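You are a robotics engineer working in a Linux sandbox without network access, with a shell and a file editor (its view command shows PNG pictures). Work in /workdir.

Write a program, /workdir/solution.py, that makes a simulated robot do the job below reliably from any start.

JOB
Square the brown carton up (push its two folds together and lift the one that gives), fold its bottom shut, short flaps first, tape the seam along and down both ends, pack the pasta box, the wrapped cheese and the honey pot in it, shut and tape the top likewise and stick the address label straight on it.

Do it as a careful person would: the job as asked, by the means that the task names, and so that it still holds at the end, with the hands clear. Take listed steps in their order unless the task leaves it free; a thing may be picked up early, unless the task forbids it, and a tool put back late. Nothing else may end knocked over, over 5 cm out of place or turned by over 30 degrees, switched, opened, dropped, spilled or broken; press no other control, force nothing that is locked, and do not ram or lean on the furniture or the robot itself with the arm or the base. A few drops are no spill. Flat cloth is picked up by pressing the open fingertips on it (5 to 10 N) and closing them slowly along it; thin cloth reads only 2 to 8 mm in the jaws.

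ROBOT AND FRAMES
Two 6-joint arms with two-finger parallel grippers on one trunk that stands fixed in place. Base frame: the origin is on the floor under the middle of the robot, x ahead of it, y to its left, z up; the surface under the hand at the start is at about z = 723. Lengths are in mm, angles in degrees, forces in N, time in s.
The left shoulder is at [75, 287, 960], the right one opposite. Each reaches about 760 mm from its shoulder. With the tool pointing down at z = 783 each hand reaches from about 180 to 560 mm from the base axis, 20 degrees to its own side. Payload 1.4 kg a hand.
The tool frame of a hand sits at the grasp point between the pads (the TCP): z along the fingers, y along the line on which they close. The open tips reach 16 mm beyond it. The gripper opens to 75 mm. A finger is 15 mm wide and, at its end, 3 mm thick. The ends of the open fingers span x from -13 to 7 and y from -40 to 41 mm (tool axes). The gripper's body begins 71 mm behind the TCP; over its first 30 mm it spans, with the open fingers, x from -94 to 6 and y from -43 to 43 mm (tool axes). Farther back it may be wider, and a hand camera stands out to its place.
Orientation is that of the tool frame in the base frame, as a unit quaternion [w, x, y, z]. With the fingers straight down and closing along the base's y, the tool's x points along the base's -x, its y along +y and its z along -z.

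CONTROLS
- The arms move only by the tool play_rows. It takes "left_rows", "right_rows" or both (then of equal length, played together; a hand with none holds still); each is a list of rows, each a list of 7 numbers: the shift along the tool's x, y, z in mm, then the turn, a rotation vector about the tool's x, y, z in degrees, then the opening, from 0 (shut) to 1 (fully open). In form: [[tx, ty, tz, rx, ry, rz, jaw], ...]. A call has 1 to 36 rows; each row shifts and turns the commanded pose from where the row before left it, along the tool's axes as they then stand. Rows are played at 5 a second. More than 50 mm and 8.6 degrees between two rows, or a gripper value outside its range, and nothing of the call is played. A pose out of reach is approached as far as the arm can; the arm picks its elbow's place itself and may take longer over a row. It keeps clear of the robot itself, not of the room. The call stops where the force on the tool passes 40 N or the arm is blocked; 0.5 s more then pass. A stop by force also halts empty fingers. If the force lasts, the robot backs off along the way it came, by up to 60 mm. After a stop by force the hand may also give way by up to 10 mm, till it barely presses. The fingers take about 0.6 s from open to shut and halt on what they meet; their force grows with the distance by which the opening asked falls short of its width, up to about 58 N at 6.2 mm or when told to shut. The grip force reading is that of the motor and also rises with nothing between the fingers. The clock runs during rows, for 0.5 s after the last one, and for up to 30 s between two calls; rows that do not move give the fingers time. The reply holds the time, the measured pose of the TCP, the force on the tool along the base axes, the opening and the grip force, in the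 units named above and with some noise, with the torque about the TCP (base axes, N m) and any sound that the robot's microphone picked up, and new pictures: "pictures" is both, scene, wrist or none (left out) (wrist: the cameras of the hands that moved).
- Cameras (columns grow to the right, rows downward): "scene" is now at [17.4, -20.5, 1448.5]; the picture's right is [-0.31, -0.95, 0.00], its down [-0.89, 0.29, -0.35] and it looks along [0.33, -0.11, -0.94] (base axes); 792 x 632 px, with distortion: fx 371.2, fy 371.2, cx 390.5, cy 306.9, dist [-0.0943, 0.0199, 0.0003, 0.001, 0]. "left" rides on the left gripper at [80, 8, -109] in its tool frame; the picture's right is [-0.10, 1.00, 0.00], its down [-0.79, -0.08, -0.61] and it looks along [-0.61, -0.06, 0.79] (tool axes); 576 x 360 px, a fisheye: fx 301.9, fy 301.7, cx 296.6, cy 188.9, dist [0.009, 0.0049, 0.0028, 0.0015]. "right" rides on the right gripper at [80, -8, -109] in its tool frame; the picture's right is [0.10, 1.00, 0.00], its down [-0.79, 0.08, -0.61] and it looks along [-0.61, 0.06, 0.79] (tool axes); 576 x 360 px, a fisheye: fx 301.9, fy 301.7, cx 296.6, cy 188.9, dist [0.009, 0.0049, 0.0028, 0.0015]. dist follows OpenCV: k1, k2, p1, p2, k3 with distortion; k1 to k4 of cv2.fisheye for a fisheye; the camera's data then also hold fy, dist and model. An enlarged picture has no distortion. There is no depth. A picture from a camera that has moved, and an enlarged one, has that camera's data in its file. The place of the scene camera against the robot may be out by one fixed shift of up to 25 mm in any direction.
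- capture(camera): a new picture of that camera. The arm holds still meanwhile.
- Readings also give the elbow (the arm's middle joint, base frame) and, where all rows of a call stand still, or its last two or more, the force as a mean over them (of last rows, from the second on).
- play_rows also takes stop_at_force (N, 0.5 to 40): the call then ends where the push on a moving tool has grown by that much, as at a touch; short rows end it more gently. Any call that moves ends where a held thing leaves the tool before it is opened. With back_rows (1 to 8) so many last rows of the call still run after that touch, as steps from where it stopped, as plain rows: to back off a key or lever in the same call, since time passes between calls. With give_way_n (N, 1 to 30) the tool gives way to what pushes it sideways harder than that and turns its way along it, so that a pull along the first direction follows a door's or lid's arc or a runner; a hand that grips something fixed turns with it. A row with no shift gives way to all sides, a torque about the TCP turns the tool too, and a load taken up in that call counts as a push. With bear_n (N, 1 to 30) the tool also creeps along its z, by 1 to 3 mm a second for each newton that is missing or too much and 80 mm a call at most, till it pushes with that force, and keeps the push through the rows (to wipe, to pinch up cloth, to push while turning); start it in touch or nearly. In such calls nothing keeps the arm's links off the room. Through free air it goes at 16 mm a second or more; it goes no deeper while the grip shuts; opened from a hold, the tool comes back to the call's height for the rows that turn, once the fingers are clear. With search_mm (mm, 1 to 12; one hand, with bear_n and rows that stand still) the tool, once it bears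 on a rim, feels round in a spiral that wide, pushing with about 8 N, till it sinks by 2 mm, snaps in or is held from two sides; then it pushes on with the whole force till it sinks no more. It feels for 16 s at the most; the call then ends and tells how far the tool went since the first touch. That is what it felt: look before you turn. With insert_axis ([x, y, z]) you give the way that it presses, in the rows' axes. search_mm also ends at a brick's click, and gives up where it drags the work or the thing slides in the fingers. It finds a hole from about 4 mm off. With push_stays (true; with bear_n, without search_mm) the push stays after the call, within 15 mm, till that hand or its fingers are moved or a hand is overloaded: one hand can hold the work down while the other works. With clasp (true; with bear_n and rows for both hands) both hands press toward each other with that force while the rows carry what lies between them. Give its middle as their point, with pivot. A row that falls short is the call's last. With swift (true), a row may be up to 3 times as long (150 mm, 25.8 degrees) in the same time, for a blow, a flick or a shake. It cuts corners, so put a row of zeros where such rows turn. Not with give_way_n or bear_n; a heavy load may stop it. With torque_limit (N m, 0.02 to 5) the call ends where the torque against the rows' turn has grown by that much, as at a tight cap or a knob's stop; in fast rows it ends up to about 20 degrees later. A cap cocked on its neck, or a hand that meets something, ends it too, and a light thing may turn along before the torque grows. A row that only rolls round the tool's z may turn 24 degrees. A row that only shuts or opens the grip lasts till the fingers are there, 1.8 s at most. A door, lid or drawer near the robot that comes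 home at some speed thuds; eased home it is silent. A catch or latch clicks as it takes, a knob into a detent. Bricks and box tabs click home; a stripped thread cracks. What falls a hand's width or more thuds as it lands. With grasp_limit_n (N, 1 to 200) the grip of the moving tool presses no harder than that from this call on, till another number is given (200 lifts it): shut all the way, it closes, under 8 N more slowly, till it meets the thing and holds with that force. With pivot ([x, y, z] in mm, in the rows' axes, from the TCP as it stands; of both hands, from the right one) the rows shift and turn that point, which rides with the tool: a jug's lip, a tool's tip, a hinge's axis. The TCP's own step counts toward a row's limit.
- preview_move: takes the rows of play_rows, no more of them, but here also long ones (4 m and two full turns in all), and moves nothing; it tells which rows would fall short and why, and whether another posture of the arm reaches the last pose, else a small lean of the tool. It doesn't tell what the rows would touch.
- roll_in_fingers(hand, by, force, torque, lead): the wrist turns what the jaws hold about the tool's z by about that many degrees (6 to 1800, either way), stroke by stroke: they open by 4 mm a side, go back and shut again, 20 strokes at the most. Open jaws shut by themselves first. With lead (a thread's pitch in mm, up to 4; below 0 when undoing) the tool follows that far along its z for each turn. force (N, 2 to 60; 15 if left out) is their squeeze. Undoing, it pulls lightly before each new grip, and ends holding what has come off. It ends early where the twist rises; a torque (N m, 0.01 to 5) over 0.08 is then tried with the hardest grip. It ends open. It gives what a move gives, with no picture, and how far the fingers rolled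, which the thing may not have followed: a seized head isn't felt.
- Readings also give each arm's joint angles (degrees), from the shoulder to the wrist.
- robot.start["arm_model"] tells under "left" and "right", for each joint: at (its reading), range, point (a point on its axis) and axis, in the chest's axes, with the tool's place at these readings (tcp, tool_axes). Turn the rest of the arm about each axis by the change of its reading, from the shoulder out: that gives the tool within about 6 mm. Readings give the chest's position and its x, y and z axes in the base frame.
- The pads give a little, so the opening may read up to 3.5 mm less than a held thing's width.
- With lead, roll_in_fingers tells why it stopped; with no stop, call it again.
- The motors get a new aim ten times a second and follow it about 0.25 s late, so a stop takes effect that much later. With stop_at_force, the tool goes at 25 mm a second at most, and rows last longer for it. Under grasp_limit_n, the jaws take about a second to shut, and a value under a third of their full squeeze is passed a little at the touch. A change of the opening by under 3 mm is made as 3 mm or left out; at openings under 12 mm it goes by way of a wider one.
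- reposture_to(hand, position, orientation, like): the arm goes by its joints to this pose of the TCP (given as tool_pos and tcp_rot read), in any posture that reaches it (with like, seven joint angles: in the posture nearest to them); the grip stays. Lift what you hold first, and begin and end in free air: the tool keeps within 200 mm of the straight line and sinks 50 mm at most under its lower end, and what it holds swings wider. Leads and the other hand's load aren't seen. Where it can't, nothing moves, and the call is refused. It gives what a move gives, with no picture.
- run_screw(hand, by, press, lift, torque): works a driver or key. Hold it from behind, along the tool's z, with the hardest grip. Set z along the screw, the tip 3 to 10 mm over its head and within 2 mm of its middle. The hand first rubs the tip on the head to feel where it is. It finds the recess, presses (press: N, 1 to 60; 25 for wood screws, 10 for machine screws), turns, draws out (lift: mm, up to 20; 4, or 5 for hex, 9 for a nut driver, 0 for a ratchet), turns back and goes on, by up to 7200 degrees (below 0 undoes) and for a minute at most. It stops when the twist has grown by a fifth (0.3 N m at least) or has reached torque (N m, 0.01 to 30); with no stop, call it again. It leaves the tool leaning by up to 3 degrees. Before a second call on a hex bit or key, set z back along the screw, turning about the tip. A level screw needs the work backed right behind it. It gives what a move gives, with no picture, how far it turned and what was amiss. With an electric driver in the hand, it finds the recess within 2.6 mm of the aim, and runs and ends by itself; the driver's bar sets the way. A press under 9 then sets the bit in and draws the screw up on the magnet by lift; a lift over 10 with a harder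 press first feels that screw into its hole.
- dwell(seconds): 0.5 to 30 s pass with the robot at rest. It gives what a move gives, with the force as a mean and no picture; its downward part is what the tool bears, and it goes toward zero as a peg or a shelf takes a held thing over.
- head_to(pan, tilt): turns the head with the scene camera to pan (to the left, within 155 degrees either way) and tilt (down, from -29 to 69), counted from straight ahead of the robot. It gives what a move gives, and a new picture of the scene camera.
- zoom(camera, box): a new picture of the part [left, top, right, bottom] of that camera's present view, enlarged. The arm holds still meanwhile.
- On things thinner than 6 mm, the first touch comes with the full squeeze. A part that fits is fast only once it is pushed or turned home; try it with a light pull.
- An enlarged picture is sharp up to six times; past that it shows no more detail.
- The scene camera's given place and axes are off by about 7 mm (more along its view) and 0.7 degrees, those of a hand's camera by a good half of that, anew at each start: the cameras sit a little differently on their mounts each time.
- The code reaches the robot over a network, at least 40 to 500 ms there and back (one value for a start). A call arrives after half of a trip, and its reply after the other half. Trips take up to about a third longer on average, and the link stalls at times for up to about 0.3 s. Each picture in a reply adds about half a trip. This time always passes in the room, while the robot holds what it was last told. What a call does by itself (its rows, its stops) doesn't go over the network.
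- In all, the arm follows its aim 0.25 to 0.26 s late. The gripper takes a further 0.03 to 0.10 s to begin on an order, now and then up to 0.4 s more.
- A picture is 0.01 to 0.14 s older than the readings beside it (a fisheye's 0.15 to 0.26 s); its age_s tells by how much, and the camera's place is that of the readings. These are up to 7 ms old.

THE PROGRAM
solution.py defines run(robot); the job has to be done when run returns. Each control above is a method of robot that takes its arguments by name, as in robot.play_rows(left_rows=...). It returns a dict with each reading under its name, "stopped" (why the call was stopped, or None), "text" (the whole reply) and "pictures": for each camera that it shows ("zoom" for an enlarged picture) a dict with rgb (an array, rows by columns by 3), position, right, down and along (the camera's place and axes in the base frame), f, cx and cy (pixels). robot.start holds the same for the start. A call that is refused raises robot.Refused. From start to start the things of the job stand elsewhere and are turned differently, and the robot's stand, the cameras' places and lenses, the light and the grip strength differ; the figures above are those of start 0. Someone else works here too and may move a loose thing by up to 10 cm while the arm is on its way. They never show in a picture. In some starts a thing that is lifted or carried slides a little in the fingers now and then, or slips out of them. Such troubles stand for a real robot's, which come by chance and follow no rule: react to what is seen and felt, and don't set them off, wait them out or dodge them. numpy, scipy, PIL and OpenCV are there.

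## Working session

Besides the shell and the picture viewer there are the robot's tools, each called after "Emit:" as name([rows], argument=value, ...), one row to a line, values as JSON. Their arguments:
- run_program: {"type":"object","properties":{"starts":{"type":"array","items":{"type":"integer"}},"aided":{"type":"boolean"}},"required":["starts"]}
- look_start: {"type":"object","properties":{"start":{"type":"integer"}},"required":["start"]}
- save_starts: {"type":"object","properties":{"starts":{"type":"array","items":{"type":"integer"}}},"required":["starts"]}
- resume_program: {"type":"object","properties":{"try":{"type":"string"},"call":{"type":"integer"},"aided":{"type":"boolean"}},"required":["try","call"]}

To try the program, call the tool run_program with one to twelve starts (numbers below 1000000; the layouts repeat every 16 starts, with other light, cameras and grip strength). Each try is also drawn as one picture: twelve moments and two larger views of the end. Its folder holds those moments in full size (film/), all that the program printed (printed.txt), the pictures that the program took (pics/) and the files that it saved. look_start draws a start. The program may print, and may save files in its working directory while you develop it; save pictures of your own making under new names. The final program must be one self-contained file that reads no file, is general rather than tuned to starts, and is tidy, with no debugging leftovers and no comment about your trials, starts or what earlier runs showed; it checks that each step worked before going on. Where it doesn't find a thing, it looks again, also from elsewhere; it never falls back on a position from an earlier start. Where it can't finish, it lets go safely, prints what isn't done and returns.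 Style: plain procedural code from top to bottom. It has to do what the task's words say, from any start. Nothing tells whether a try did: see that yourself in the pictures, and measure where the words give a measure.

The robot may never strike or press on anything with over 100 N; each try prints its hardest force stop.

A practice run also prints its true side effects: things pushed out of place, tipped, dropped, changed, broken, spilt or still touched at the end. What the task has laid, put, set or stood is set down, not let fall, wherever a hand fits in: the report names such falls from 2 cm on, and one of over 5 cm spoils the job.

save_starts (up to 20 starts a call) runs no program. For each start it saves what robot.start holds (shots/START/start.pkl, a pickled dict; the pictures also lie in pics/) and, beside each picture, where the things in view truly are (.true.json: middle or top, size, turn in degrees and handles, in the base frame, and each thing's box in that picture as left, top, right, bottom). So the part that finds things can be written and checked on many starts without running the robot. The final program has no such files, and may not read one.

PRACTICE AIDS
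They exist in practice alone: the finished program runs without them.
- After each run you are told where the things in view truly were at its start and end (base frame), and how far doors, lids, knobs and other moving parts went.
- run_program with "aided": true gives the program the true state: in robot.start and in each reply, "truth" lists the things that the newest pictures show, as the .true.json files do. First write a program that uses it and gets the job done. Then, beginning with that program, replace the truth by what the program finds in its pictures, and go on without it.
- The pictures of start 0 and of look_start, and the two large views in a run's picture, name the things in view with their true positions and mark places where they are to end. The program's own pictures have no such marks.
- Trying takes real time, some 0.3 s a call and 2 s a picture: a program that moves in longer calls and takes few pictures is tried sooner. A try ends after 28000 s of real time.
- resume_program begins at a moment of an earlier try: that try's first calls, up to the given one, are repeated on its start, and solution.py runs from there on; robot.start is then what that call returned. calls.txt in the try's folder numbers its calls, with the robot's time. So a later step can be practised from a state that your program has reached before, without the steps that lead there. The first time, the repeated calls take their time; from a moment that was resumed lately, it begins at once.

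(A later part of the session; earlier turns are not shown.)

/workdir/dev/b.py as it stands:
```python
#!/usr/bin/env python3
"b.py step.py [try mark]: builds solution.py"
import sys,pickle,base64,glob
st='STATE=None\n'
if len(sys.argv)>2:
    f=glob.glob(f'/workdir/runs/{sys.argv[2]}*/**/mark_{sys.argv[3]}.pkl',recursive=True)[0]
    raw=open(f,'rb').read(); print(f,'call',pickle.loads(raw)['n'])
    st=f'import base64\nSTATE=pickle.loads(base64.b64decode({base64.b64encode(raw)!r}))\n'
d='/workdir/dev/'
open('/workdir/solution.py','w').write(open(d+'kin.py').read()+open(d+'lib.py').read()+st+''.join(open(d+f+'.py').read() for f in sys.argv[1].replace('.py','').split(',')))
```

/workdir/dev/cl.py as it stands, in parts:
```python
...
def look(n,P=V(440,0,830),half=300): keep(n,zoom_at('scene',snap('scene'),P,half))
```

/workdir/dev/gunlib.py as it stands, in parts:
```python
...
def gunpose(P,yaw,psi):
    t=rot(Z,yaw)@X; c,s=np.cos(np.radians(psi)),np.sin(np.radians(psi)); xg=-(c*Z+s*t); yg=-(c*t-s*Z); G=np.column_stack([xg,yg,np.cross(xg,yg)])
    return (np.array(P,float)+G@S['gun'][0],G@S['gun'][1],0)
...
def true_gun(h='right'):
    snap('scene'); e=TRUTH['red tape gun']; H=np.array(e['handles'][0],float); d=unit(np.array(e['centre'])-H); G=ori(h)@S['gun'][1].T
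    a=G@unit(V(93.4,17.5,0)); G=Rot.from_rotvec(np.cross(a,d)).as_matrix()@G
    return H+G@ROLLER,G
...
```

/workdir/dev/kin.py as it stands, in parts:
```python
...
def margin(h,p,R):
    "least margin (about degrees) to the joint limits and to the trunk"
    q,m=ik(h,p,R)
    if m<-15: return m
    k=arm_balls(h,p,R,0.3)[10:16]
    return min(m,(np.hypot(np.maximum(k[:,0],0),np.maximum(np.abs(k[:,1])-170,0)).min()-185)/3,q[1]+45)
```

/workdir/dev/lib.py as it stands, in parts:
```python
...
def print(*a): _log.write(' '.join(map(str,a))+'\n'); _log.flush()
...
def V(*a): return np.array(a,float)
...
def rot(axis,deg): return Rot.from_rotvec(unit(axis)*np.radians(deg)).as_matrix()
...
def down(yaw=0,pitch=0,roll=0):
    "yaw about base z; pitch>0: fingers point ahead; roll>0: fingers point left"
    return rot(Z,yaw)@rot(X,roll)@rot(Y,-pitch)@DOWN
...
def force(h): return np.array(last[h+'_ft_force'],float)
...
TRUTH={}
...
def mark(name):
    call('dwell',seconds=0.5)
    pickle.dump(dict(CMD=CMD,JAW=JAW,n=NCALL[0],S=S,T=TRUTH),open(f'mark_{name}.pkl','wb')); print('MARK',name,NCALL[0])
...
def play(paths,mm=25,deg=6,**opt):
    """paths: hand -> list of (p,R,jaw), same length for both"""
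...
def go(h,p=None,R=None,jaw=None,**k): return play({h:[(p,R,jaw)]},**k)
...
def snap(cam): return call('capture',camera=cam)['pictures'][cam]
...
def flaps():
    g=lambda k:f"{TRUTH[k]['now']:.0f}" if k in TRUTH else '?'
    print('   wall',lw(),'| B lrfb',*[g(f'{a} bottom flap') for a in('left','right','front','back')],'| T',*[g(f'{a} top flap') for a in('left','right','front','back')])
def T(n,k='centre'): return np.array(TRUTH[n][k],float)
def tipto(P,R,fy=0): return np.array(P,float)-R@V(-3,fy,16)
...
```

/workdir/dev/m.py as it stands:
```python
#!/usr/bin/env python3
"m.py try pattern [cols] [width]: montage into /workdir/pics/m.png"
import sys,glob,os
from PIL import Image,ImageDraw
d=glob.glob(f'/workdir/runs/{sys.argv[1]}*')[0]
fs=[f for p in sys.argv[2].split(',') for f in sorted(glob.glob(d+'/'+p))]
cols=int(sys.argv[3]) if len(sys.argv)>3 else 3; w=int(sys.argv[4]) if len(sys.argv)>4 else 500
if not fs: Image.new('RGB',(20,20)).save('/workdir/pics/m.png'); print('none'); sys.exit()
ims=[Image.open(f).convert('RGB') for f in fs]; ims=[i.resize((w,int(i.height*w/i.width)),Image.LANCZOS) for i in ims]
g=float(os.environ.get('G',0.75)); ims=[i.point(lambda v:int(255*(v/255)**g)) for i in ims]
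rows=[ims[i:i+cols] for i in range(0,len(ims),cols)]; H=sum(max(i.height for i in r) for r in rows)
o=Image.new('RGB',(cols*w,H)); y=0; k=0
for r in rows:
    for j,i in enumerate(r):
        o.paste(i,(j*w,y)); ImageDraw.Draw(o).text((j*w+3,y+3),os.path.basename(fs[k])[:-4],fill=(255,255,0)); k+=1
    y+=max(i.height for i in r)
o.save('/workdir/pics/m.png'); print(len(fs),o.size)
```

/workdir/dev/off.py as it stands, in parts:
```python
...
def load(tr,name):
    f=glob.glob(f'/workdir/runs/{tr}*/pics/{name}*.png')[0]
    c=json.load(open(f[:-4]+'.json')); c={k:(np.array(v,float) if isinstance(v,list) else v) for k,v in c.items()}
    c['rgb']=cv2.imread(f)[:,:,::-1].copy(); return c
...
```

View /workdir/pics/m.png

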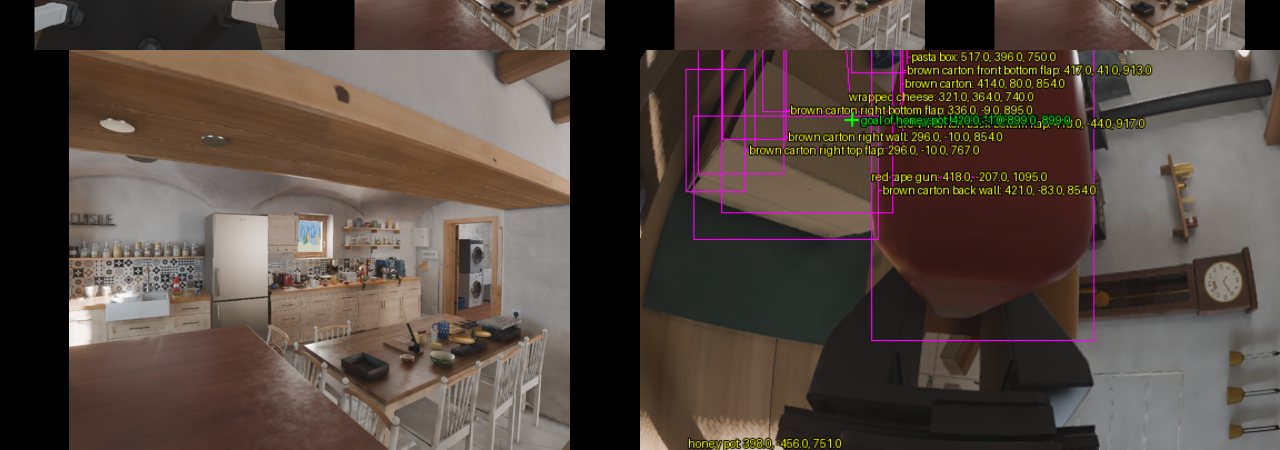

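```bash
cd /workdir/dev; cat > t32.py <<'E'
def main():
    h='right'; c,a,yaw=S['c'],S['a'],S['yaw']; S['lax']=1; v=np.cross(Z,a)
    R=down(yaw,30,4); L=lambda z,j:(tipto(c-a*95+Z*z+v*3,R),R,j)
    play({'left':[L(8,1),L(8,0.5),L(-8,0.5)]},mm=6); snap('scene'); flaps()
    def W(s,z,psi): return gunpose(c+a*s+Z*z+S['off'],yaw+180,psi)
    def st(tag,pic=0):
        P,G=true_gun(); y=(P-c)@v; print(tag,'s,y,z',V((P-c)@a,y,P[2]-c[2]),'psi',round(np.degrees(np.arctan2(G[:,0]@a,-G[2,0]))),'F',force(h),'carton',T('front bottom flap','pivot')); flaps()
        if pic: look(tag,P+a*30,170)
        return y
    play({h:[W(150,-35,16)]},mm=10); st('w0')
    play({h:[W(135,-35,14)]},mm=4); st('w0b')
    play({h:[W(120,-35,14)]},mm=4); st('w1')
    play({h:[W(120,-10,16)]},mm=4); st('w2')
    play({h:[W(118,6,20),W(105,8,24)]},mm=4); st('w3',1)
    play({h:[W(80,0,28)]},mm=4); S['off']=S['off']-v*st('w4',1)*0.7
    play({h:[W(50,-8,32)]},mm=4); S['off']=S['off']-v*st('w5',1)*0.7
    go('left',CMD['left'][0]+V(-20,0,50)); go('left',V(330,220,1000),down(0,25,-20))
    play({h:[W(10,-12,42)]},mm=4); S['off']=S['off']-v*st('w6',1)*0.7
    play({h:[W(-20,-12,50)]},mm=4); st('w7',1)
    mark('mid')
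E
python3 b.py cl,fold,gunlib,t32 050 above
```

```text
/workdir/runs/050_start10/mark_above.pkl call 228
```

Emit:
resume_program(try="050_start10", call=228, aided=true)

```text
start 10: the program ran to its end; ended at 533 s after 34 calls; force stops 0; side effects: parcel right is still touched; parcel gun is still touched; picture: runs/053_start10/film.png
truly, at the start (base frame, mm): pasta box middle [517.0, 396.0, 750.0], turned 133.0 degrees; brown carton inside top [407.0, 114.0, 806.0], turned -91.0 degrees; wrapped cheese middle [321.0, 364.0, 740.0], turned 144.0 degrees; honey pot middle [398.0, -456.0, 751.0], turned 46.0 degrees; address label middle [665.0, 279.0, 795.0], turned -112.0 degrees; brown carton back bottom flap middle [356.0, -45.0, 734.0], turned to 0.0 degrees (shut 90.0, open 0.0); brown carton front bottom flap middle [360.0, 115.0, 725.0], turned to 0.0 degrees (shut 90.0, open 0.0); brown carton back wall middle [448.0, -47.0, 734.0], turned to 178.0 degrees (shut 90.0, open 0.0); brown carton left bottom flap middle [365.0, 155.0, 731.0], turned to 0.0 degrees (shut 90.0, open 0.0); brown carton left wall middle [452.0, 153.0, 731.0], turned to 2.0 degrees (shut 90.0, open 0.0); brown carton back top flap middle [539.0, -50.0, 734.0], turned to 0.0 degrees (shut 90.0, open 0.0); brown carton front top flap middle [543.0, 110.0, 725.0], turned to 0.0 degrees (shut 90.0, open 0.0); brown carton left top flap middle [540.0, 150.0, 731.0], turned to 0.0 degrees (shut 90.0, open 0.0); red tape gun middle [443.0, -330.0, 749.0], turned 4.0 degrees
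truly, at the end (base frame, mm): brown carton middle [315.0, 98.0, 859.0], turned 165.0 degrees; pasta box middle [517.0, 396.0, 750.0], turned 133.0 degrees; brown carton inside top [289.0, 19.0, 901.0], turned 165.0 degrees; wrapped cheese middle [321.0, 364.0, 740.0], turned 144.0 degrees; honey pot middle [398.0, -456.0, 751.0], turned 46.0 degrees; address label middle [665.0, 279.0, 795.0], turned -112.0 degrees; red tape gun middle [361.0, -18.0, 1034.0], turned 7.0 degrees; brown carton back bottom flap middle [279.0, -30.0, 929.0], turned to 55.0 degrees (shut 90.0, open 0.0); brown carton front bottom flap middle [298.0, 61.0, 922.0], turned to 70.1 degrees (shut 90.0, open 0.0); brown carton left bottom flap middle [370.0, -5.0, 906.0], turned to 99.2 degrees (shut 90.0, open 0.0); brown carton right bottom flap middle [214.0, 41.0, 888.0], turned to 98.2 degrees (shut 90.0, open 0.0); brown carton back wall middle [279.0, -62.0, 855.0], turned to 87.7 degrees (shut 90.0, open 0.0); brown carton left wall middle [414.0, -14.0, 871.0], turned to 92.3 degrees (shut 90.0, open 0.0); brown carton right wall middle [180.0, 50.0, 843.0], turned to 92.3 degrees (shut 90.0, open 0.0); brown carton front top flap middle [326.0, 99.0, 768.0], turned to -1.1 degrees (shut 90.0, open 0.0); brown carton right top flap middle [191.0, 50.0, 756.0], turned to -0.1 degrees (shut 90.0, open 0.0)
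truly, parts that move: brown carton back bottom flap turns from 90 (shut) to 0 (open) degrees: 0 at the start, 0 to 80.3 on the way, 55 at the end; brown carton front bottom flap turns from 90 (shut) to 0 (open) degrees: 0 at the start, 0 to 90.7 on the way, 70.1 at the end; brown carton back wall turns from 90 (shut) to 0 (open) degrees: 178 at the start, 87.7 to 178 on the way, 87.7 at the end; brown carton left bottom flap turns from 90 (shut) to 0 (open) degrees: 0 at the start, 0 to 99.4 on the way, 99.2 at the end; brown carton left wall turns from 90 (shut) to 0 (open) degrees: 2 at the start, 2 to 92.3 on the way, 92.3 at the end; brown carton back top flap turns from 90 (shut) to 0 (open) degrees: 0 at the start, 0 to 15.1 on the way, 4.9 at the end; brown carton front top flap turns from 90 (shut) to 0 (open) degrees: 0 at the start, -2.4 to 0 on the way, -1.1 at the end; brown carton left top flap turns from 90 (shut) to 0 (open) degrees: 0 at the start, 0 to 0.7 on the way, 0.7 at the end
```

```bash
cd /workdir; cat runs/053*/log.txt | cut -c1-150 | head -c 3500; python3 dev/m.py 053 'w*.png' 5 310
```

```text
   wall 88.8 | B lrfb 99 98 47 78 | T 1 -0 -1 13
  !! reach right [ 564.8   16.9 1075.4] [ 17.8  61.8  13.8  73.3  45.  109.4] -3.4
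  TEXT 231 right hand out of reach, approached as far as the arm can: row 7 (row 7: the arm can't take that pose from this posture; short by 8.0 mm an
w0 s,y,z [143.5  -7.3 -41.6] psi 14 F [ 4.2  2.4 -5.3] carton [411.  64. 907.]
   wall 88.8 | B lrfb 99 98 46 79 | T 1 -0 -1 13
  !! reach right [ 556.6   16.4 1076. ] [ 18.   61.4  13.8  75.2  44.6 110. ] -2.2
  TEXT 233 right hand out of reach, approached as far as the arm can: row 2 (row 2: the arm can't take that pose from this posture; short by 6.0 mm an
w0b s,y,z [139.   -6.7 -42. ] psi 13 F [ 3.6  1.5 -5.7] carton [411.  64. 907.]
   wall 88.8 | B lrfb 99 98 46 79 | T 1 -0 -1 13
w1 s,y,z [135.6   5.1 -33.1] psi 13 F [15.   3.9  0.3] carton [409.  64. 907.]
   wall 88.8 | B lrfb 99 98 46 80 | T 1 -0 -1 13
w2 s,y,z [135.3   3.6  -6.3] psi 15 F [-0.8 -0.3 -7.2] carton [409.  64. 907.]
   wall 88.8 | B lrfb 99 98 46 80 | T 1 -0 -1 13
w3 s,y,z [126.    0.8  10.8] psi 24 F [13.1  2.4  0.2] carton [407.  63. 907.]
   wall 88.8 | B lrfb 99 98 46 80 | T 1 -0 -1 13
w4 s,y,z [126.6   1.1  14.4] psi 33 F [14.   2.7 -0.5] carton [406.  63. 907.]
   wall 88.8 | B lrfb 99 98 51 80 | T 1 -0 -1 14
w5 s,y,z [121.5   7.1  23.8] psi 43 F [12.6  2.8 -0.1] carton [406.  63. 905.]
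   wall 92.3 | B lrfb 99 98 52 79 | T 1 -0 -1 15
w6 s,y,z [ 38.9   4.2 -15.9] psi 42 F [ 9.5  1.5 -1. ] carton [310.  97. 910.]
   wall 92.3 | B lrfb 99 98 57 53 | T 1 -0 -1 5
w7 s,y,z [30.4  2.1  5. ] psi 56 F [ 8.9  3.2 -0.1] carton [309.  98. 909.]
   wall 92.3 | B lrfb 99 98 70 55 | T 1 -0 -1 5
MARK mid 261
5 (1550, 247)
```

View /workdir/pics/m.png

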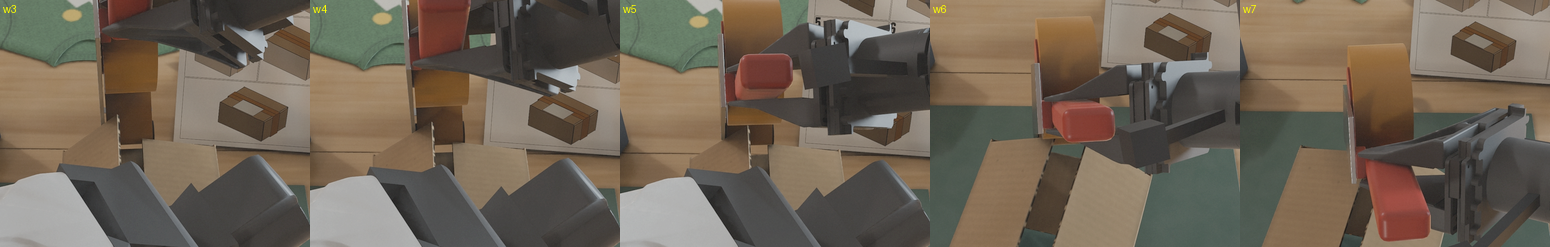

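```bash
cd /workdir/dev; python3 - <<'E'
s=open('t32.py').read()
s=s.replace("R=down(yaw,30,4); L=lambda z,j:(tipto(c-a*95+Z*z+v*3,R),R,j)","R=rot(a,8)@down(yaw,30,0); L=lambda z,j:(tipto(c-a*95+Z*z,R),R,j)").replace("play({'left':[L(8,1),L(8,0.5),L(-8,0.5)]},mm=6); snap('scene'); flaps()","play({'left':[L(-8,1)]},mm=6,deg=2); snap('scene'); flaps()\n    if min(TRUTH[k+' bottom flap']['now'] for k in('front','back'))<86: return")
s=s.replace("play({h:[W(150,-35,16)]},mm=10); st('w0')\n    play({h:[W(135,-35,14)]},mm=4); st('w0b')","play({h:[W(140,-35,18)]},mm=10); st('w0')")
open('t32.py','w').write(s)
E
python3 b.py cl,fold,gunlib,t32 050 above
```

```text
/workdir/runs/050_start10/mark_above.pkl call 228
```

Emit:
resume_program(try="050_start10", call=228, aided=true)

```text
start 10: the program ran to its end; ended at 530 s after 32 calls; force stops 0; side effects: parcel gun is still touched; picture: runs/054_start10/film.png
truly, at the start (base frame, mm): pasta box middle [517.0, 396.0, 750.0], turned 133.0 degrees; brown carton inside top [407.0, 114.0, 806.0], turned -91.0 degrees; wrapped cheese middle [321.0, 364.0, 740.0], turned 144.0 degrees; honey pot middle [398.0, -456.0, 751.0], turned 46.0 degrees; address label middle [665.0, 279.0, 795.0], turned -112.0 degrees; brown carton back bottom flap middle [356.0, -45.0, 734.0], turned to 0.0 degrees (shut 90.0, open 0.0); brown carton front bottom flap middle [360.0, 115.0, 725.0], turned to 0.0 degrees (shut 90.0, open 0.0); brown carton back wall middle [448.0, -47.0, 734.0], turned to 178.0 degrees (shut 90.0, open 0.0); brown carton left bottom flap middle [365.0, 155.0, 731.0], turned to 0.0 degrees (shut 90.0, open 0.0); brown carton left wall middle [452.0, 153.0, 731.0], turned to 2.0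 degrees (shut 90.0, open 0.0); brown carton back top flap middle [539.0, -50.0, 734.0], turned to 0.0 degrees (shut 90.0, open 0.0); brown carton front top flap middle [543.0, 110.0, 725.0], turned to 0.0 degrees (shut 90.0, open 0.0); brown carton left top flap middle [540.0, 150.0, 731.0], turned to 0.0 degrees (shut 90.0, open 0.0); red tape gun middle [443.0, -330.0, 749.0], turned 4.0 degrees
truly, at the end (base frame, mm): brown carton middle [415.0, 73.0, 854.0], turned -177.0 degrees; pasta box middle [517.0, 396.0, 750.0], turned 133.0 degrees; wrapped cheese middle [321.0, 364.0, 740.0], turned 144.0 degrees; honey pot middle [398.0, -456.0, 751.0], turned 46.0 degrees; address label middle [665.0, 279.0, 795.0], turned -112.0 degrees; red tape gun middle [342.0, -16.0, 1045.0], turned 5.0 degrees; brown carton right bottom flap middle [336.0, -14.0, 895.0], turned to 98.2 degrees (shut 90.0, open 0.0); brown carton front bottom flap middle [417.0, 33.0, 906.0], turned to 88.8 degrees (shut 90.0, open 0.0); brown carton back bottom flap middle [419.0, -50.0, 904.0], turned to 90.6 degrees (shut 90.0, open 0.0); brown carton right wall middle [296.0, -15.0, 854.0], turned to 88.9 degrees (shut 90.0, open 0.0); brown carton back wall middle [421.0, -90.0, 854.0], turned to 91.1 degrees (shut 90.0, open 0.0); brown carton left bottom flap middle [499.0, -3.0, 894.0], turned to 99.4 degrees (shut 90.0, open 0.0); brown carton right top flap middle [296.0, -15.0, 767.0], turned to -0.1 degrees (shut 90.0, open 0.0); brown carton front top flap middle [415.0, 75.0, 763.0], turned to -1.9 degrees (shut 90.0, open 0.0); brown carton left wall middle [540.0, -2.0, 854.0], turned to 88.9 degrees (shut 90.0, open 0.0); label feeder middle [689.0, 269.0, 757.0], turned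 -112.0 degrees
truly, parts that move: brown carton back bottom flap turns from 90 (shut) to 0 (open) degrees: 0 at the start, 0 to 90.6 on the way, 90.6 at the end; brown carton front bottom flap turns from 90 (shut) to 0 (open) degrees: 0 at the start, 0 to 90.7 on the way, 88.8 at the end; brown carton back wall turns from 90 (shut) to 0 (open) degrees: 178 at the start, 91.1 to 178 on the way, 91.1 at the end; brown carton left bottom flap turns from 90 (shut) to 0 (open) degrees: 0 at the start, 0 to 99.4 on the way, 99.4 at the end; brown carton left wall turns from 90 (shut) to 0 (open) degrees: 2 at the start, 2 to 88.9 on the way, 88.9 at the end; brown carton back top flap turns from 90 (shut) to 0 (open) degrees: 0 at the start, 0 to 0 on the way, 0 at the end; brown carton front top flap turns from 90 (shut) to 0 (open) degrees: 0 at the start, -5.1 to 0 on the way, -1.9 at the end; brown carton left top flap turns from 90 (shut) to 0 (open) degrees: 0 at the start, 0 to 0 on the way, 0 at the end
```

```bash
cd /workdir; cat runs/054*/log.txt | cut -c1-150 | head -c 3500; python3 dev/m.py 054 'w*.png' 5 310
```

```text
   wall 88.5 | B lrfb 99 98 88 91 | T 1 -0 -5 6
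w0 s,y,z [145.1  -6.2 -37.8] psi 16 F [-3.7 -0.9 -3.7] carton [416.  68. 905.]
   wall 88.5 | B lrfb 99 98 88 91 | T 1 -0 -5 6
  TEXT 233 heard: rip
w1 s,y,z [135.3  -5.5 -33.8] psi 13 F [-12.2  -2.   -8.1] carton [416.  68. 905.]
   wall 88.5 | B lrfb 99 98 88 91 | T 1 -0 -5 6
w2 s,y,z [134.7  -7.6 -14.3] psi 15 F [ 0.2  0.  -8.3] carton [416.  68. 905.]
   wall 88.6 | B lrfb 99 98 88 91 | T 1 -0 -5 6
w3 s,y,z [128.1  -6.9   8.1] psi 24 F [14.   2.9  0.9] carton [416.  68. 905.]
   wall 88.7 | B lrfb 99 98 88 91 | T 1 -0 -5 6
  TEXT 241 heard: rip, rip
w4 s,y,z [99.2  7.  12.3] psi 29 F [7.5 1.7 3.8] carton [415.  68. 905.]
   wall 88.9 | B lrfb 99 98 89 91 | T 1 -0 -5 6
  TEXT 245 heard: rip
w5 s,y,z [75.1 10.  12.8] psi 35 F [6.6 1.8 3.4] carton [415.  68. 905.]
   wall 88.9 | B lrfb 99 98 89 91 | T 1 -0 -5 6
  TEXT 251 heard: rip, rip
w6 s,y,z [35.8  1.8 12.8] psi 45 F [5.4 0.6 3.6] carton [415.  73. 905.]
   wall 88.9 | B lrfb 99 98 89 91 | T 1 -0 -2 6
  TEXT 255 heard: rip
w7 s,y,z [ 7.5 -1.3 12.9] psi 54 F [5.  0.9 3.1] carton [415.  73. 905.]
   wall 88.9 | B lrfb 99 98 89 91 | T 1 -0 -2 6
MARK mid 259
5 (1550, 247)
```

View /workdir/pics/m.png

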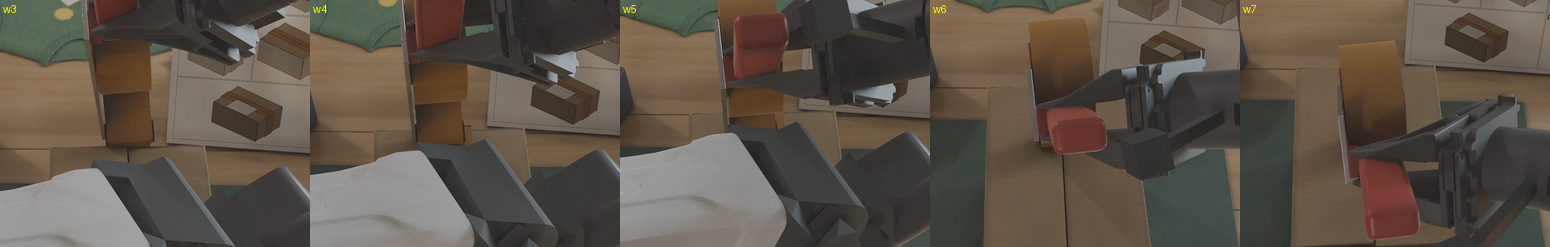

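```bash
cd /workdir/dev; cat > t33.py <<'E'
def main():
    h='right'; c,a,yaw=S['c'],S['a'],S['yaw']; S['lax']=1; v=np.cross(Z,a)
    def W(s,z,psi): return gunpose(c+a*s+Z*z+S['off'],yaw+180,psi)
    def st(tag,pic=0):
        P,G=true_gun(); cc=(T('front bottom flap','pivot')+T('back bottom flap','pivot'))/2; aa=T('front bottom flap','axis'); aa=aa*np.sign(aa[0]); y=(P-cc)@np.cross(Z,aa)
        print(tag,'s,y,z',V((P-cc)@aa,y,P[2]-c[2]),'psi',round(np.degrees(np.arctan2(G[:,0]@a,-G[2,0]))),'F',force(h),'carton',cc,aa[1]); flaps()
        if pic: look(tag,P+a*30,170)
        return cc
    R=down(yaw,20,-50); L=lambda s,z=-22:(tipto(c+a*s+Z*z-v*4,R),R,0)
    play({'left':[(V(300,150,930),R,0),L(-140,10),L(-135)]},mm=12)
    play({'left':[L(-40)],h:[W(15,-8,50)]},mm=5); st('a',1)
    play({'left':[L(50)],h:[W(50,-8,50)]},mm=5); cc=st('b',1)
    play({'left':[L(35),(V(400,170,950),R,0)]}); R=down(yaw,35,-45); d=(cc-c)@a; S['off']=S['off']+v*((cc-c)@v)
    L=lambda z:(tipto(cc+v*50-a*20+Z*z,R),R,0)
    play({'left':[L(50),L(-6)]},mm=10); c=c+a*d; S['c']=c; st('c',1)
    mark('end')
    for k,w in enumerate((W(-140,-8,50),W(-150,0,52),W(-146,-14,54),W(-132,-28,54),W(-126,-45,54),W(-126,-62,54),W(-126,-62,42),W(-126,-62,32),W(-170,-50,36))):
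        play({h:[w]},mm=4,deg=3); st('d%d'%k,k in(3,8))
    p,R,j=W(-170,40,50); play({h:[(p,R,j),(p-Y*200,R,j)]}); go('left',V(400,220,1000)); look('e',c,200); flaps()
E
python3 b.py cl,fold,gunlib,t33 054 mid
```

```text
/workdir/runs/054_start10/mark_mid.pkl call 259
```

Emit:
resume_program(try="054_start10", call=259, aided=true)

```text
start 10: the program ran to its end; ended at 581 s after 42 calls; force stops 0; side effects: parcel gun is still touched; picture: runs/055_start10/film.png
truly, at the start (base frame, mm): pasta box middle [517.0, 396.0, 750.0], turned 133.0 degrees; brown carton inside top [407.0, 114.0, 806.0], turned -91.0 degrees; wrapped cheese middle [321.0, 364.0, 740.0], turned 144.0 degrees; honey pot middle [398.0, -456.0, 751.0], turned 46.0 degrees; address label middle [665.0, 279.0, 795.0], turned -112.0 degrees; brown carton back bottom flap middle [356.0, -45.0, 734.0], turned to 0.0 degrees (shut 90.0, open 0.0); brown carton front bottom flap middle [360.0, 115.0, 725.0], turned to 0.0 degrees (shut 90.0, open 0.0); brown carton back wall middle [448.0, -47.0, 734.0], turned to 178.0 degrees (shut 90.0, open 0.0); brown carton left bottom flap middle [365.0, 155.0, 731.0], turned to 0.0 degrees (shut 90.0, open 0.0); brown carton left wall middle [452.0, 153.0, 731.0], turned to 2.0 degrees (shut 90.0, open 0.0); brown carton back top flap middle [539.0, -50.0, 734.0], turned to 0.0 degrees (shut 90.0, open 0.0); brown carton front top flap middle [543.0, 110.0, 725.0], turned to 0.0 degrees (shut 90.0, open 0.0); brown carton left top flap middle [540.0, 150.0, 731.0], turned to 0.0 degrees (shut 90.0, open 0.0); red tape gun middle [443.0, -330.0, 749.0], turned 4.0 degrees
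truly, at the end (base frame, mm): brown carton middle [590.0, 84.0, 854.0], turned -175.0 degrees; pasta box middle [517.0, 396.0, 750.0], turned 133.0 degrees; brown carton inside top [597.0, 2.0, 899.0], turned -175.0 degrees; wrapped cheese middle [321.0, 364.0, 740.0], turned 144.0 degrees; honey pot middle [398.0, -456.0, 751.0], turned 46.0 degrees; address label middle [665.0, 279.0, 795.0], turned -112.0 degrees; red tape gun middle [348.0, -228.0, 1083.0], turned 1.0 degrees; brown carton right bottom flap middle [515.0, -6.0, 895.0], turned to 98.1 degrees (shut 90.0, open 0.0); brown carton front bottom flap middle [594.0, 43.0, 906.0], turned to 88.8 degrees (shut 90.0, open 0.0); brown carton right wall middle [474.0, -9.0, 854.0], turned to 88.9 degrees (shut 90.0, open 0.0); brown carton front top flap middle [590.0, 85.0, 763.0], turned to -1.7 degrees (shut 90.0, open 0.0); brown carton right top flap middle [474.0, -8.0, 767.0], turned to -0.1 degrees (shut 90.0, open 0.0); brown carton back bottom flap middle [598.0, -39.0, 905.0], turned to 90.5 degrees (shut 90.0, open 0.0); brown carton left bottom flap middle [677.0, 10.0, 895.0], turned to 99.1 degrees (shut 90.0, open 0.0); label feeder middle [689.0, 269.0, 757.0], turned -112.0 degrees; brown carton back wall middle [601.0, -80.0, 854.0], turned to 91.1 degrees (shut 90.0, open 0.0)
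truly, parts that move: brown carton back bottom flap turns from 90 (shut) to 0 (open) degrees: 0 at the start, 0 to 90.6 on the way, 90.5 at the end; brown carton front bottom flap turns from 90 (shut) to 0 (open) degrees: 0 at the start, 0 to 90.7 on the way, 88.8 at the end; brown carton back wall turns from 90 (shut) to 0 (open) degrees: 178 at the start, 91.1 to 178 on the way, 91.1 at the end; brown carton left bottom flap turns from 90 (shut) to 0 (open) degrees: 0 at the start, 0 to 99.4 on the way, 99.1 at the end; brown carton left wall turns from 90 (shut) to 0 (open) degrees: 2 at the start, 2 to 88.9 on the way, 88.9 at the end; brown carton back top flap turns from 90 (shut) to 0 (open) degrees: 0 at the start, 0 to 0 on the way, 0 at the end; brown carton front top flap turns from 90 (shut) to 0 (open) degrees: 0 at the start, -5.1 to 0 on the way, -1.7 at the end; brown carton left top flap turns from 90 (shut) to 0 (open) degrees: 0 at the start, 0 to 0 on the way, 0 at the end
```

```bash
cd /workdir; cat runs/055*/log.txt | grep -v "^   wall" | cut -c1-150 | head -c 3500; python3 dev/m.py 055 '[a-e].png,d?.png' 3 520
```

```text
  TEXT 261 heard: rip, rip
a s,y,z [-28.1   4.8  13.2] psi 53 F [-5.3 -1.6 -1.2] carton [486.   -8.5 905. ] 0.09
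  TEXT 265 heard: rip, rip, rip
b s,y,z [-81.9   1.7  12.9] psi 53 F [-4.2 -1.2  0.7] carton [576.   -4.5 905. ] 0.09
c s,y,z [-82.7   1.3  12.2] psi 53 F [-2.1 -0.8  0.3] carton [576.  -4. 905.] 0.09
MARK end 274
  TEXT 275 heard: rip
d0 s,y,z [-115.3    1.8   12.4] psi 53 F [5.9 0.5 1.1] carton [576.  -4. 905.] 0.09
d1 s,y,z [-154.5  -14.   -22. ] psi 47 F [ 6.6  2.6 -2.9] carton [576.  -4. 905.] 0.09
d2 s,y,z [-157.6  -15.   -42. ] psi 47 F [-0.4 -0.7 -0.5] carton [576.  -4. 905.] 0.09
d3 s,y,z [-142.   -17.7  -56.9] psi 48 F [-4.4 -1.5 -2.6] carton [576.  -4. 905.] 0.09
d4 s,y,z [-138.6  -17.   -74. ] psi 47 F [-1.4  0.3  0.1] carton [576.  -4. 905.] 0.09
d5 s,y,z [-136.8  -15.9  -88.8] psi 48 F [ 0.  -1.1  0.8] carton [576.  -4. 905.] 0.09
d6 s,y,z [-144.7   -4.5  -73.7] psi 37 F [-8.4 -0.6 -5.6] carton [583.5  -3.5 905. ] 0.11
d7 s,y,z [-158.7  -12.4  -70.2] psi 27 F [-9.2 -1.3 -5.8] carton [596.   2. 905.] 0.09
  TEXT 293 heard: snap
d8 s,y,z [-202.8  -17.7  -65.8] psi 30 F [ 6.9  1.9 -2.1] carton [596.   2. 905.] 0.09
6 (1560, 828)
```

View /workdir/pics/m.png

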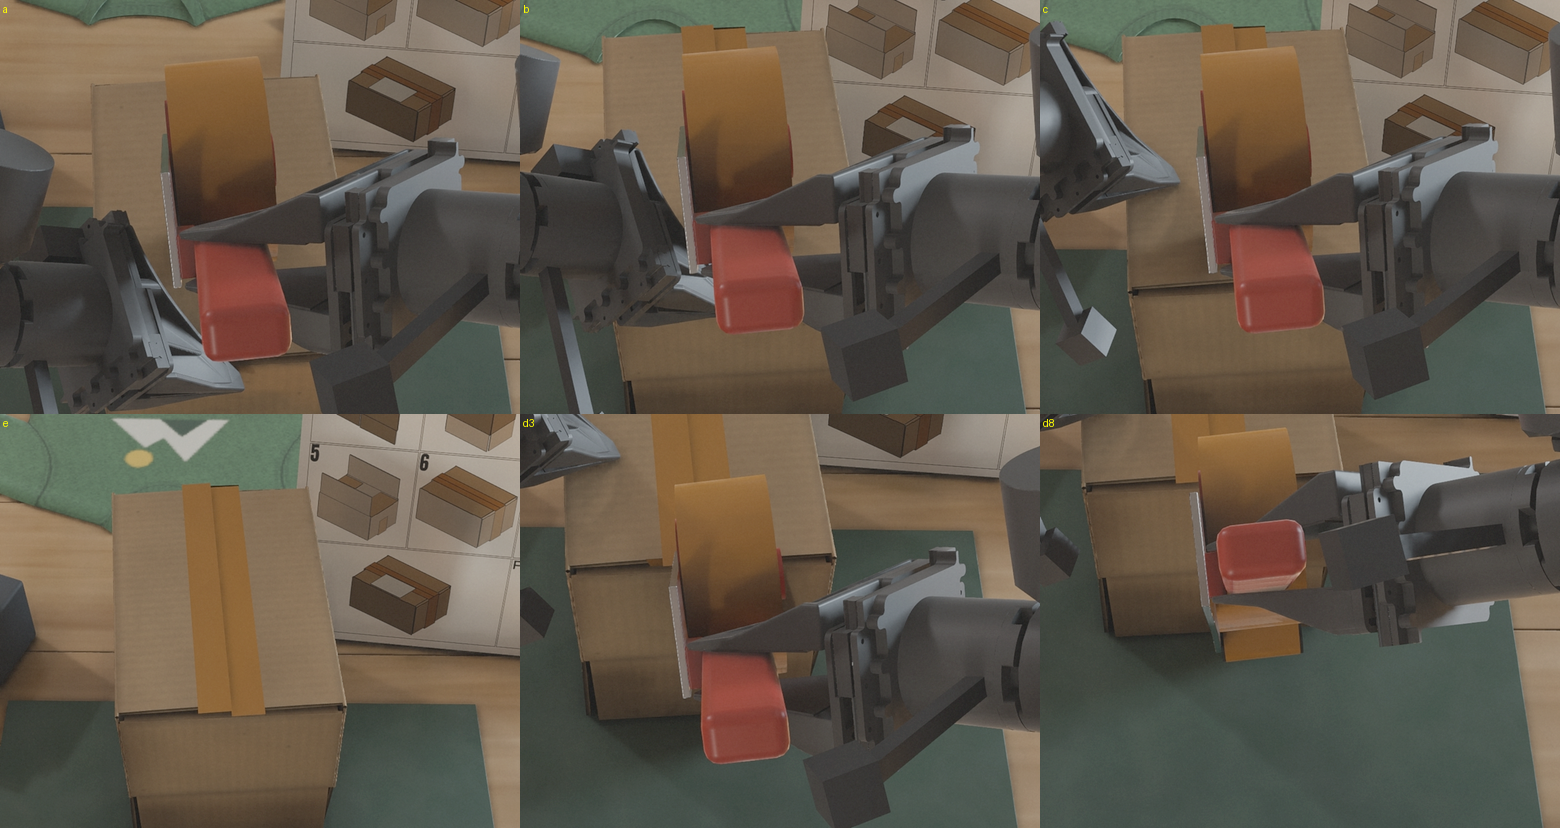

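```bash
cd /workdir/dev; python3 - <<'E'
s=open('t33.py').read()
a=s.index("    R=down(yaw,20,-50)"); b=s.index("    for k,w in")
s=s[:a]+"    go('left',CMD['left'][0]-Z*10,mm=4)\n"+s[b:]
s=s.replace("(W(-140,-8,50),W(-150,0,52),W(-146,-14,54),W(-132,-28,54),W(-126,-45,54),W(-126,-62,54),W(-126,-62,42),W(-126,-62,32),W(-170,-50,36))","(W(-140,-4,52),W(-135,10,56),W(-138,14,58),W(-116,12,58),W(-106,6,58),W(-106,-4,58),W(-106,-14,58),W(-106,-24,58),W(-106,-34,58),W(-112,-34,48),W(-118,-34,38),W(-135,-34,38),W(-155,-34,38))").replace("k in(3,8)","k in(7,)")
s=s.replace("gunpose(c+a*s+Z*z+S['off'],","gunpose(c+a*s+Z*z+S['off']+v*(12 if z>-3 or s>-130 else 0),")
open('t34.py','w').write(s)
E
python3 b.py cl,fold,gunlib,t34 055 end
```

```text
/workdir/runs/055_start10/mark_end.pkl call 274
```

Emit:
resume_program(try="055_start10", call=274, aided=true)

```text
start 10: the program ran to its end; ended at 584 s after 34 calls; force stops 0; side effects: parcel gun is still touched; picture: runs/056_start10/film.png
truly, at the start (base frame, mm): pasta box middle [517.0, 396.0, 750.0], turned 133.0 degrees; brown carton inside top [407.0, 114.0, 806.0], turned -91.0 degrees; wrapped cheese middle [321.0, 364.0, 740.0], turned 144.0 degrees; honey pot middle [398.0, -456.0, 751.0], turned 46.0 degrees; address label middle [665.0, 279.0, 795.0], turned -112.0 degrees; brown carton back bottom flap middle [356.0, -45.0, 734.0], turned to 0.0 degrees (shut 90.0, open 0.0); brown carton front bottom flap middle [360.0, 115.0, 725.0], turned to 0.0 degrees (shut 90.0, open 0.0); brown carton back wall middle [448.0, -47.0, 734.0], turned to 178.0 degrees (shut 90.0, open 0.0); brown carton left bottom flap middle [365.0, 155.0, 731.0], turned to 0.0 degrees (shut 90.0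, open 0.0); brown carton left wall middle [452.0, 153.0, 731.0], turned to 2.0 degrees (shut 90.0, open 0.0); brown carton back top flap middle [539.0, -50.0, 734.0], turned to 0.0 degrees (shut 90.0, open 0.0); brown carton front top flap middle [543.0, 110.0, 725.0], turned to 0.0 degrees (shut 90.0, open 0.0); brown carton left top flap middle [540.0, 150.0, 731.0], turned to 0.0 degrees (shut 90.0, open 0.0); red tape gun middle [443.0, -330.0, 749.0], turned 4.0 degrees
truly, at the end (base frame, mm): brown carton middle [571.0, 78.0, 854.0], turned -172.0 degrees; pasta box middle [517.0, 396.0, 750.0], turned 133.0 degrees; brown carton inside top [582.0, -3.0, 899.0], turned -172.0 degrees; wrapped cheese middle [321.0, 364.0, 740.0], turned 144.0 degrees; honey pot middle [398.0, -456.0, 751.0], turned 46.0 degrees; address label middle [665.0, 279.0, 795.0], turned -112.0 degrees; red tape gun middle [347.0, -217.0, 1081.0], turned 1.0 degrees; brown carton front bottom flap middle [576.0, 38.0, 906.0], turned to 88.9 degrees (shut 90.0, open 0.0); brown carton right bottom flap middle [499.0, -15.0, 895.0], turned to 98.1 degrees (shut 90.0, open 0.0); brown carton right wall middle [459.0, -19.0, 854.0], turned to 88.9 degrees (shut 90.0, open 0.0); brown carton front top flap middle [571.0, 79.0, 763.0], turned to -0.4 degrees (shut 90.0, open 0.0); brown carton back bottom flap middle [584.0, -44.0, 905.0], turned to 90.5 degrees (shut 90.0, open 0.0); brown carton right top flap middle [459.0, -19.0, 767.0], turned to -0.1 degrees (shut 90.0, open 0.0); brown carton left bottom flap middle [661.0, 9.0, 895.0], turned to 99.1 degrees (shut 90.0, open 0.0); label feeder middle [689.0, 269.0, 757.0], turned -112.0 degrees; brown carton back wall middle [590.0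, -84.0, 854.0], turned to 91.1 degrees (shut 90.0, open 0.0)
truly, parts that move: brown carton back bottom flap turns from 90 (shut) to 0 (open) degrees: 0 at the start, 0 to 90.6 on the way, 90.5 at the end; brown carton front bottom flap turns from 90 (shut) to 0 (open) degrees: 0 at the start, 0 to 88.9 on the way, 88.9 at the end; brown carton back wall turns from 90 (shut) to 0 (open) degrees: 178 at the start, 91.1 to 178 on the way, 91.1 at the end; brown carton left bottom flap turns from 90 (shut) to 0 (open) degrees: 0 at the start, 0 to 99.1 on the way, 99.1 at the end; brown carton left wall turns from 90 (shut) to 0 (open) degrees: 2 at the start, 2 to 2 on the way, 2 at the end; brown carton back top flap turns from 90 (shut) to 0 (open) degrees: 0 at the start, 0 to 0 on the way, 0 at the end; brown carton front top flap turns from 90 (shut) to 0 (open) degrees: 0 at the start, -2.6 to 0 on the way, -0.4 at the end; brown carton left top flap turns from 90 (shut) to 0 (open) degrees: 0 at the start, 0 to 0 on the way, 0 at the end
```

```bash
cd /workdir; cat runs/056*/log.txt | grep -v "^   wall" | cut -c1-150 | head -c 3500; python3 dev/m.py 056 '[a-e].png,d?.png' 3 520
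```

```text
  TEXT 276 heard: rip
d0 s,y,z [-132.     4.7    2.7] psi 52 F [1.5 0.4 2.1] carton [576.   -4.5 905. ] 0.09
d1 s,y,z [-143.8   -2.1  -21. ] psi 50 F [ 5.4  2.4 -2.4] carton [576.   -4.5 905. ] 0.09
d2 s,y,z [-149.5   -3.8  -21.7] psi 51 F [ 5.6  1.9 -1.5] carton [576.   -4.5 905. ] 0.09
d3 s,y,z [-134.9    0.3  -29.8] psi 50 F [-8.6 -2.2 -6.4] carton [577.5  -4.5 905. ] 0.1
d4 s,y,z [-136.6    4.9  -42.6] psi 47 F [-8.9 -2.  -5.3] carton [580.   -4.5 905. ] 0.13
d5 s,y,z [-136.6    5.   -49.6] psi 47 F [-4.6  0.   1.4] carton [580.   -4.5 905. ] 0.13
d6 s,y,z [-138.1    6.6  -58.1] psi 47 F [-2.8 -0.8 -0.1] carton [580.   -4.5 905. ] 0.13
d7 s,y,z [-136.6    5.2  -68.6] psi 47 F [-3.4 -0.9  0.8] carton [580.   -4.5 905. ] 0.13
d8 s,y,z [-136.5    6.5  -78.6] psi 47 F [-3.3 -0.3  1.6] carton [580.   -4.5 905. ] 0.13
  TEXT 296 heard: snap
d9 s,y,z [-137.7    7.9  -63.4] psi 40 F [-8.7 -1.9 -7.5] carton [580.5  -4.5 905. ] 0.13
d10 s,y,z [-142.1    5.5  -52.5] psi 31 F [-9.1 -1.4 -7.4] carton [580.5  -4.5 905. ] 0.13
d11 s,y,z [-150.7   -7.6  -50.1] psi 32 F [ 7.3  3.5 -2.5] carton [580.5  -4.5 905. ] 0.13
d12 s,y,z [-170.3   -8.9  -48.4] psi 32 F [ 7.5  1.4 -2.7] carton [580.5  -4.5 905. ] 0.13
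2 (1560, 414)
```

View /workdir/pics/m.png

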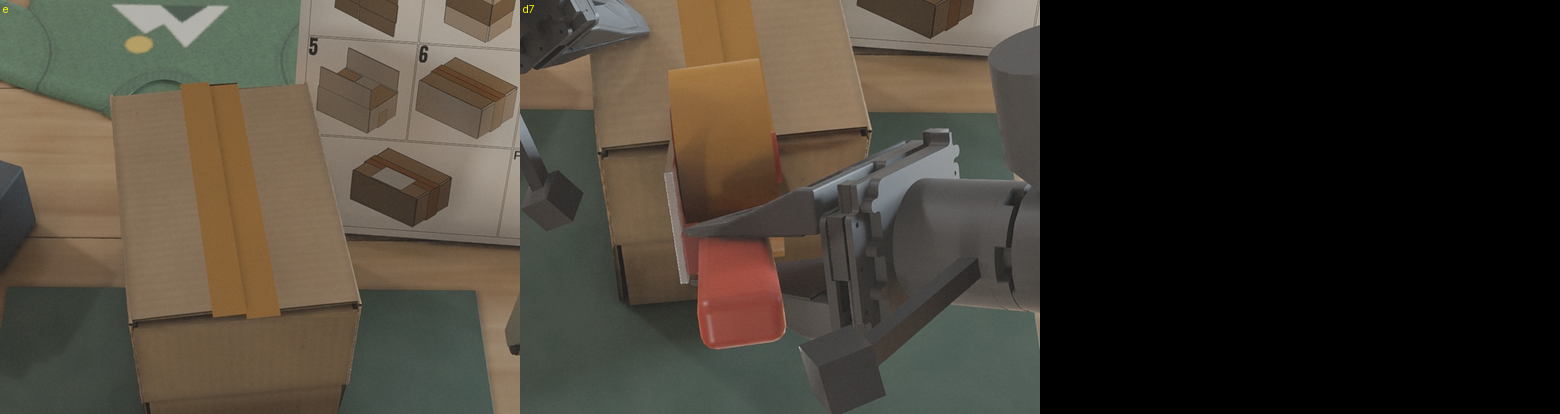

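```bash
cd /workdir/dev; cat > s15.py <<'E'
exec(open('off.py').read()); exec(open('gunlib.py').read())
st=pickle.load(open('/workdir/runs/055_start10/mark_end.pkl','rb')); S.update(st['S'])
for yaw in (183,190,200):
  for psi in (58,66,74,82,90,100): print(yaw,psi,[round(margin('right',*gunpose(V(x,10,900)+S['off'],yaw,psi)[:2])) for x in (440,460,480,500,520)])
print(S['off'])
E
python3 s15.py
```

```text
183 58 [1, 6, 12, 14, 15]
183 66 [-4, 1, 7, 12, 18]
183 74 [-7, -2, 3, 9, 15]
183 82 [-8, -3, 2, 8, 14]
183 90 [-19, -16, -12, -9, -6]
183 100 [-48, -42, -37, -33, -28]
190 58 [7, 13, 19, 21, 21]
190 66 [2, 7, 13, 19, 23]
190 74 [-1, 4, 10, 16, 22]
190 82 [-2, 4, 9, 15, 17]
190 90 [-19, -15, -11, -8, -5]
190 100 [-49, -43, -38, -33, -28]
200 58 [19, 25, 32, 33, 32]
200 66 [14, 20, 26, 32, 32]
200 74 [10, 16, 22, 28, 31]
200 82 [10, 15, 19, 21, 23]
200 90 [-15, -11, -7, -4, -1]
200 100 [-46, -41, -36, -31, -27]
[20.3 -7.9 10.2]
```

```bash
cd /workdir/dev; python3 - <<'E'
s=open('t34.py').read()
a=s.index("(W(-140,-4,52)"); b=s.index("):\n        play({h:[w]}")
s=s[:a]+"(W(-140,-4,52),W(-135,16,60),W(-135,24,82),W(-120,24,82),W(-112,16,82),W(-112,6,82),W(-112,-4,82),W(-112,-14,82),W(-112,-24,82),W(-112,-34,82),W(-112,-34,60),W(-112,-34,44),W(-155,-34,44))"+s[b:]
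s=s.replace("yaw+180,psi","yaw+180+np.interp(psi,[52,80],[0,6]),psi")
open('t34.py','w').write(s)
E
python3 b.py cl,fold,gunlib,t34 055 end
```

```text
/workdir/runs/055_start10/mark_end.pkl call 274
```

Emit:
resume_program(try="055_start10", call=274, aided=true)

```text
start 10: the program ran to its end; ended at 591 s after 34 calls; force stops 0; side effects: parcel gun is still touched; picture: runs/057_start10/film.png
truly, at the start (base frame, mm): pasta box middle [517.0, 396.0, 750.0], turned 133.0 degrees; brown carton inside top [407.0, 114.0, 806.0], turned -91.0 degrees; wrapped cheese middle [321.0, 364.0, 740.0], turned 144.0 degrees; honey pot middle [398.0, -456.0, 751.0], turned 46.0 degrees; address label middle [665.0, 279.0, 795.0], turned -112.0 degrees; brown carton back bottom flap middle [356.0, -45.0, 734.0], turned to 0.0 degrees (shut 90.0, open 0.0); brown carton front bottom flap middle [360.0, 115.0, 725.0], turned to 0.0 degrees (shut 90.0, open 0.0); brown carton back wall middle [448.0, -47.0, 734.0], turned to 178.0 degrees (shut 90.0, open 0.0); brown carton left bottom flap middle [365.0, 155.0, 731.0], turned to 0.0 degrees (shut 90.0, open 0.0); brown carton left wall middle [452.0, 153.0, 731.0], turned to 2.0 degrees (shut 90.0, open 0.0); brown carton back top flap middle [539.0, -50.0, 734.0], turned to 0.0 degrees (shut 90.0, open 0.0); brown carton front top flap middle [543.0, 110.0, 725.0], turned to 0.0 degrees (shut 90.0, open 0.0); brown carton left top flap middle [540.0, 150.0, 731.0], turned to 0.0 degrees (shut 90.0, open 0.0); red tape gun middle [443.0, -330.0, 749.0], turned 4.0 degrees
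truly, at the end (base frame, mm): brown carton middle [577.0, 78.0, 854.0], turned -166.0 degrees; brown carton inside top [597.0, -1.0, 899.0], turned -166.0 degrees; wrapped cheese middle [321.0, 364.0, 740.0], turned 144.0 degrees; honey pot middle [398.0, -456.0, 751.0], turned 46.0 degrees; address label middle [665.0, 279.0, 795.0], turned -112.0 degrees; red tape gun middle [347.0, -217.0, 1080.0], turned 1.0 degrees; brown carton front bottom flap middle [587.0, 39.0, 906.0], turned to 88.9 degrees (shut 90.0, open 0.0); brown carton right bottom flap middle [517.0, -22.0, 895.0], turned to 98.1 degrees (shut 90.0, open 0.0); brown carton right wall middle [478.0, -31.0, 854.0], turned to 88.9 degrees (shut 90.0, open 0.0); brown carton front top flap middle [577.0, 79.0, 763.0], turned to -0.3 degrees (shut 90.0, open 0.0); brown carton back bottom flap middle [605.0, -41.0, 905.0], turned to 90.5 degrees (shut 90.0, open 0.0); brown carton right top flap middle [478.0, -31.0, 767.0], turned to -0.1 degrees (shut 90.0, open 0.0); brown carton left bottom flap middle [675.0, 20.0, 895.0], turned to 99.1 degrees (shut 90.0, open 0.0); label feeder middle [689.0, 269.0, 757.0], turned -112.0 degrees; brown carton left wall middle [714.0, 29.0, 854.0], turned to 88.9 degrees (shut 90.0, open 0.0); brown carton back wall middle [615.0, -81.0, 854.0], turned to 91.1 degrees (shut 90.0, open 0.0)
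truly, parts that move: brown carton back bottom flap turns from 90 (shut) to 0 (open) degrees: 0 at the start, 0 to 90.6 on the way, 90.5 at the end; brown carton front bottom flap turns from 90 (shut) to 0 (open) degrees: 0 at the start, 0 to 88.9 on the way, 88.9 at the end; brown carton back wall turns from 90 (shut) to 0 (open) degrees: 178 at the start, 91.1 to 178 on the way, 91.1 at the end; brown carton left bottom flap turns from 90 (shut) to 0 (open) degrees: 0 at the start, 0 to 99.1 on the way, 99.1 at the end; brown carton left wall turns from 90 (shut) to 0 (open) degrees: 2 at the start, 2 to 88.9 on the way, 88.9 at the end; brown carton back top flap turns from 90 (shut) to 0 (open) degrees: 0 at the start, 0 to 5.1 on the way, 5.1 at the end; brown carton front top flap turns from 90 (shut) to 0 (open) degrees: 0 at the start, -2.7 to 0 on the way, -0.3 at the end; brown carton left top flap turns from 90 (shut) to 0 (open) degrees: 0 at the start, 0 to 0 on the way, 0 at the end
```

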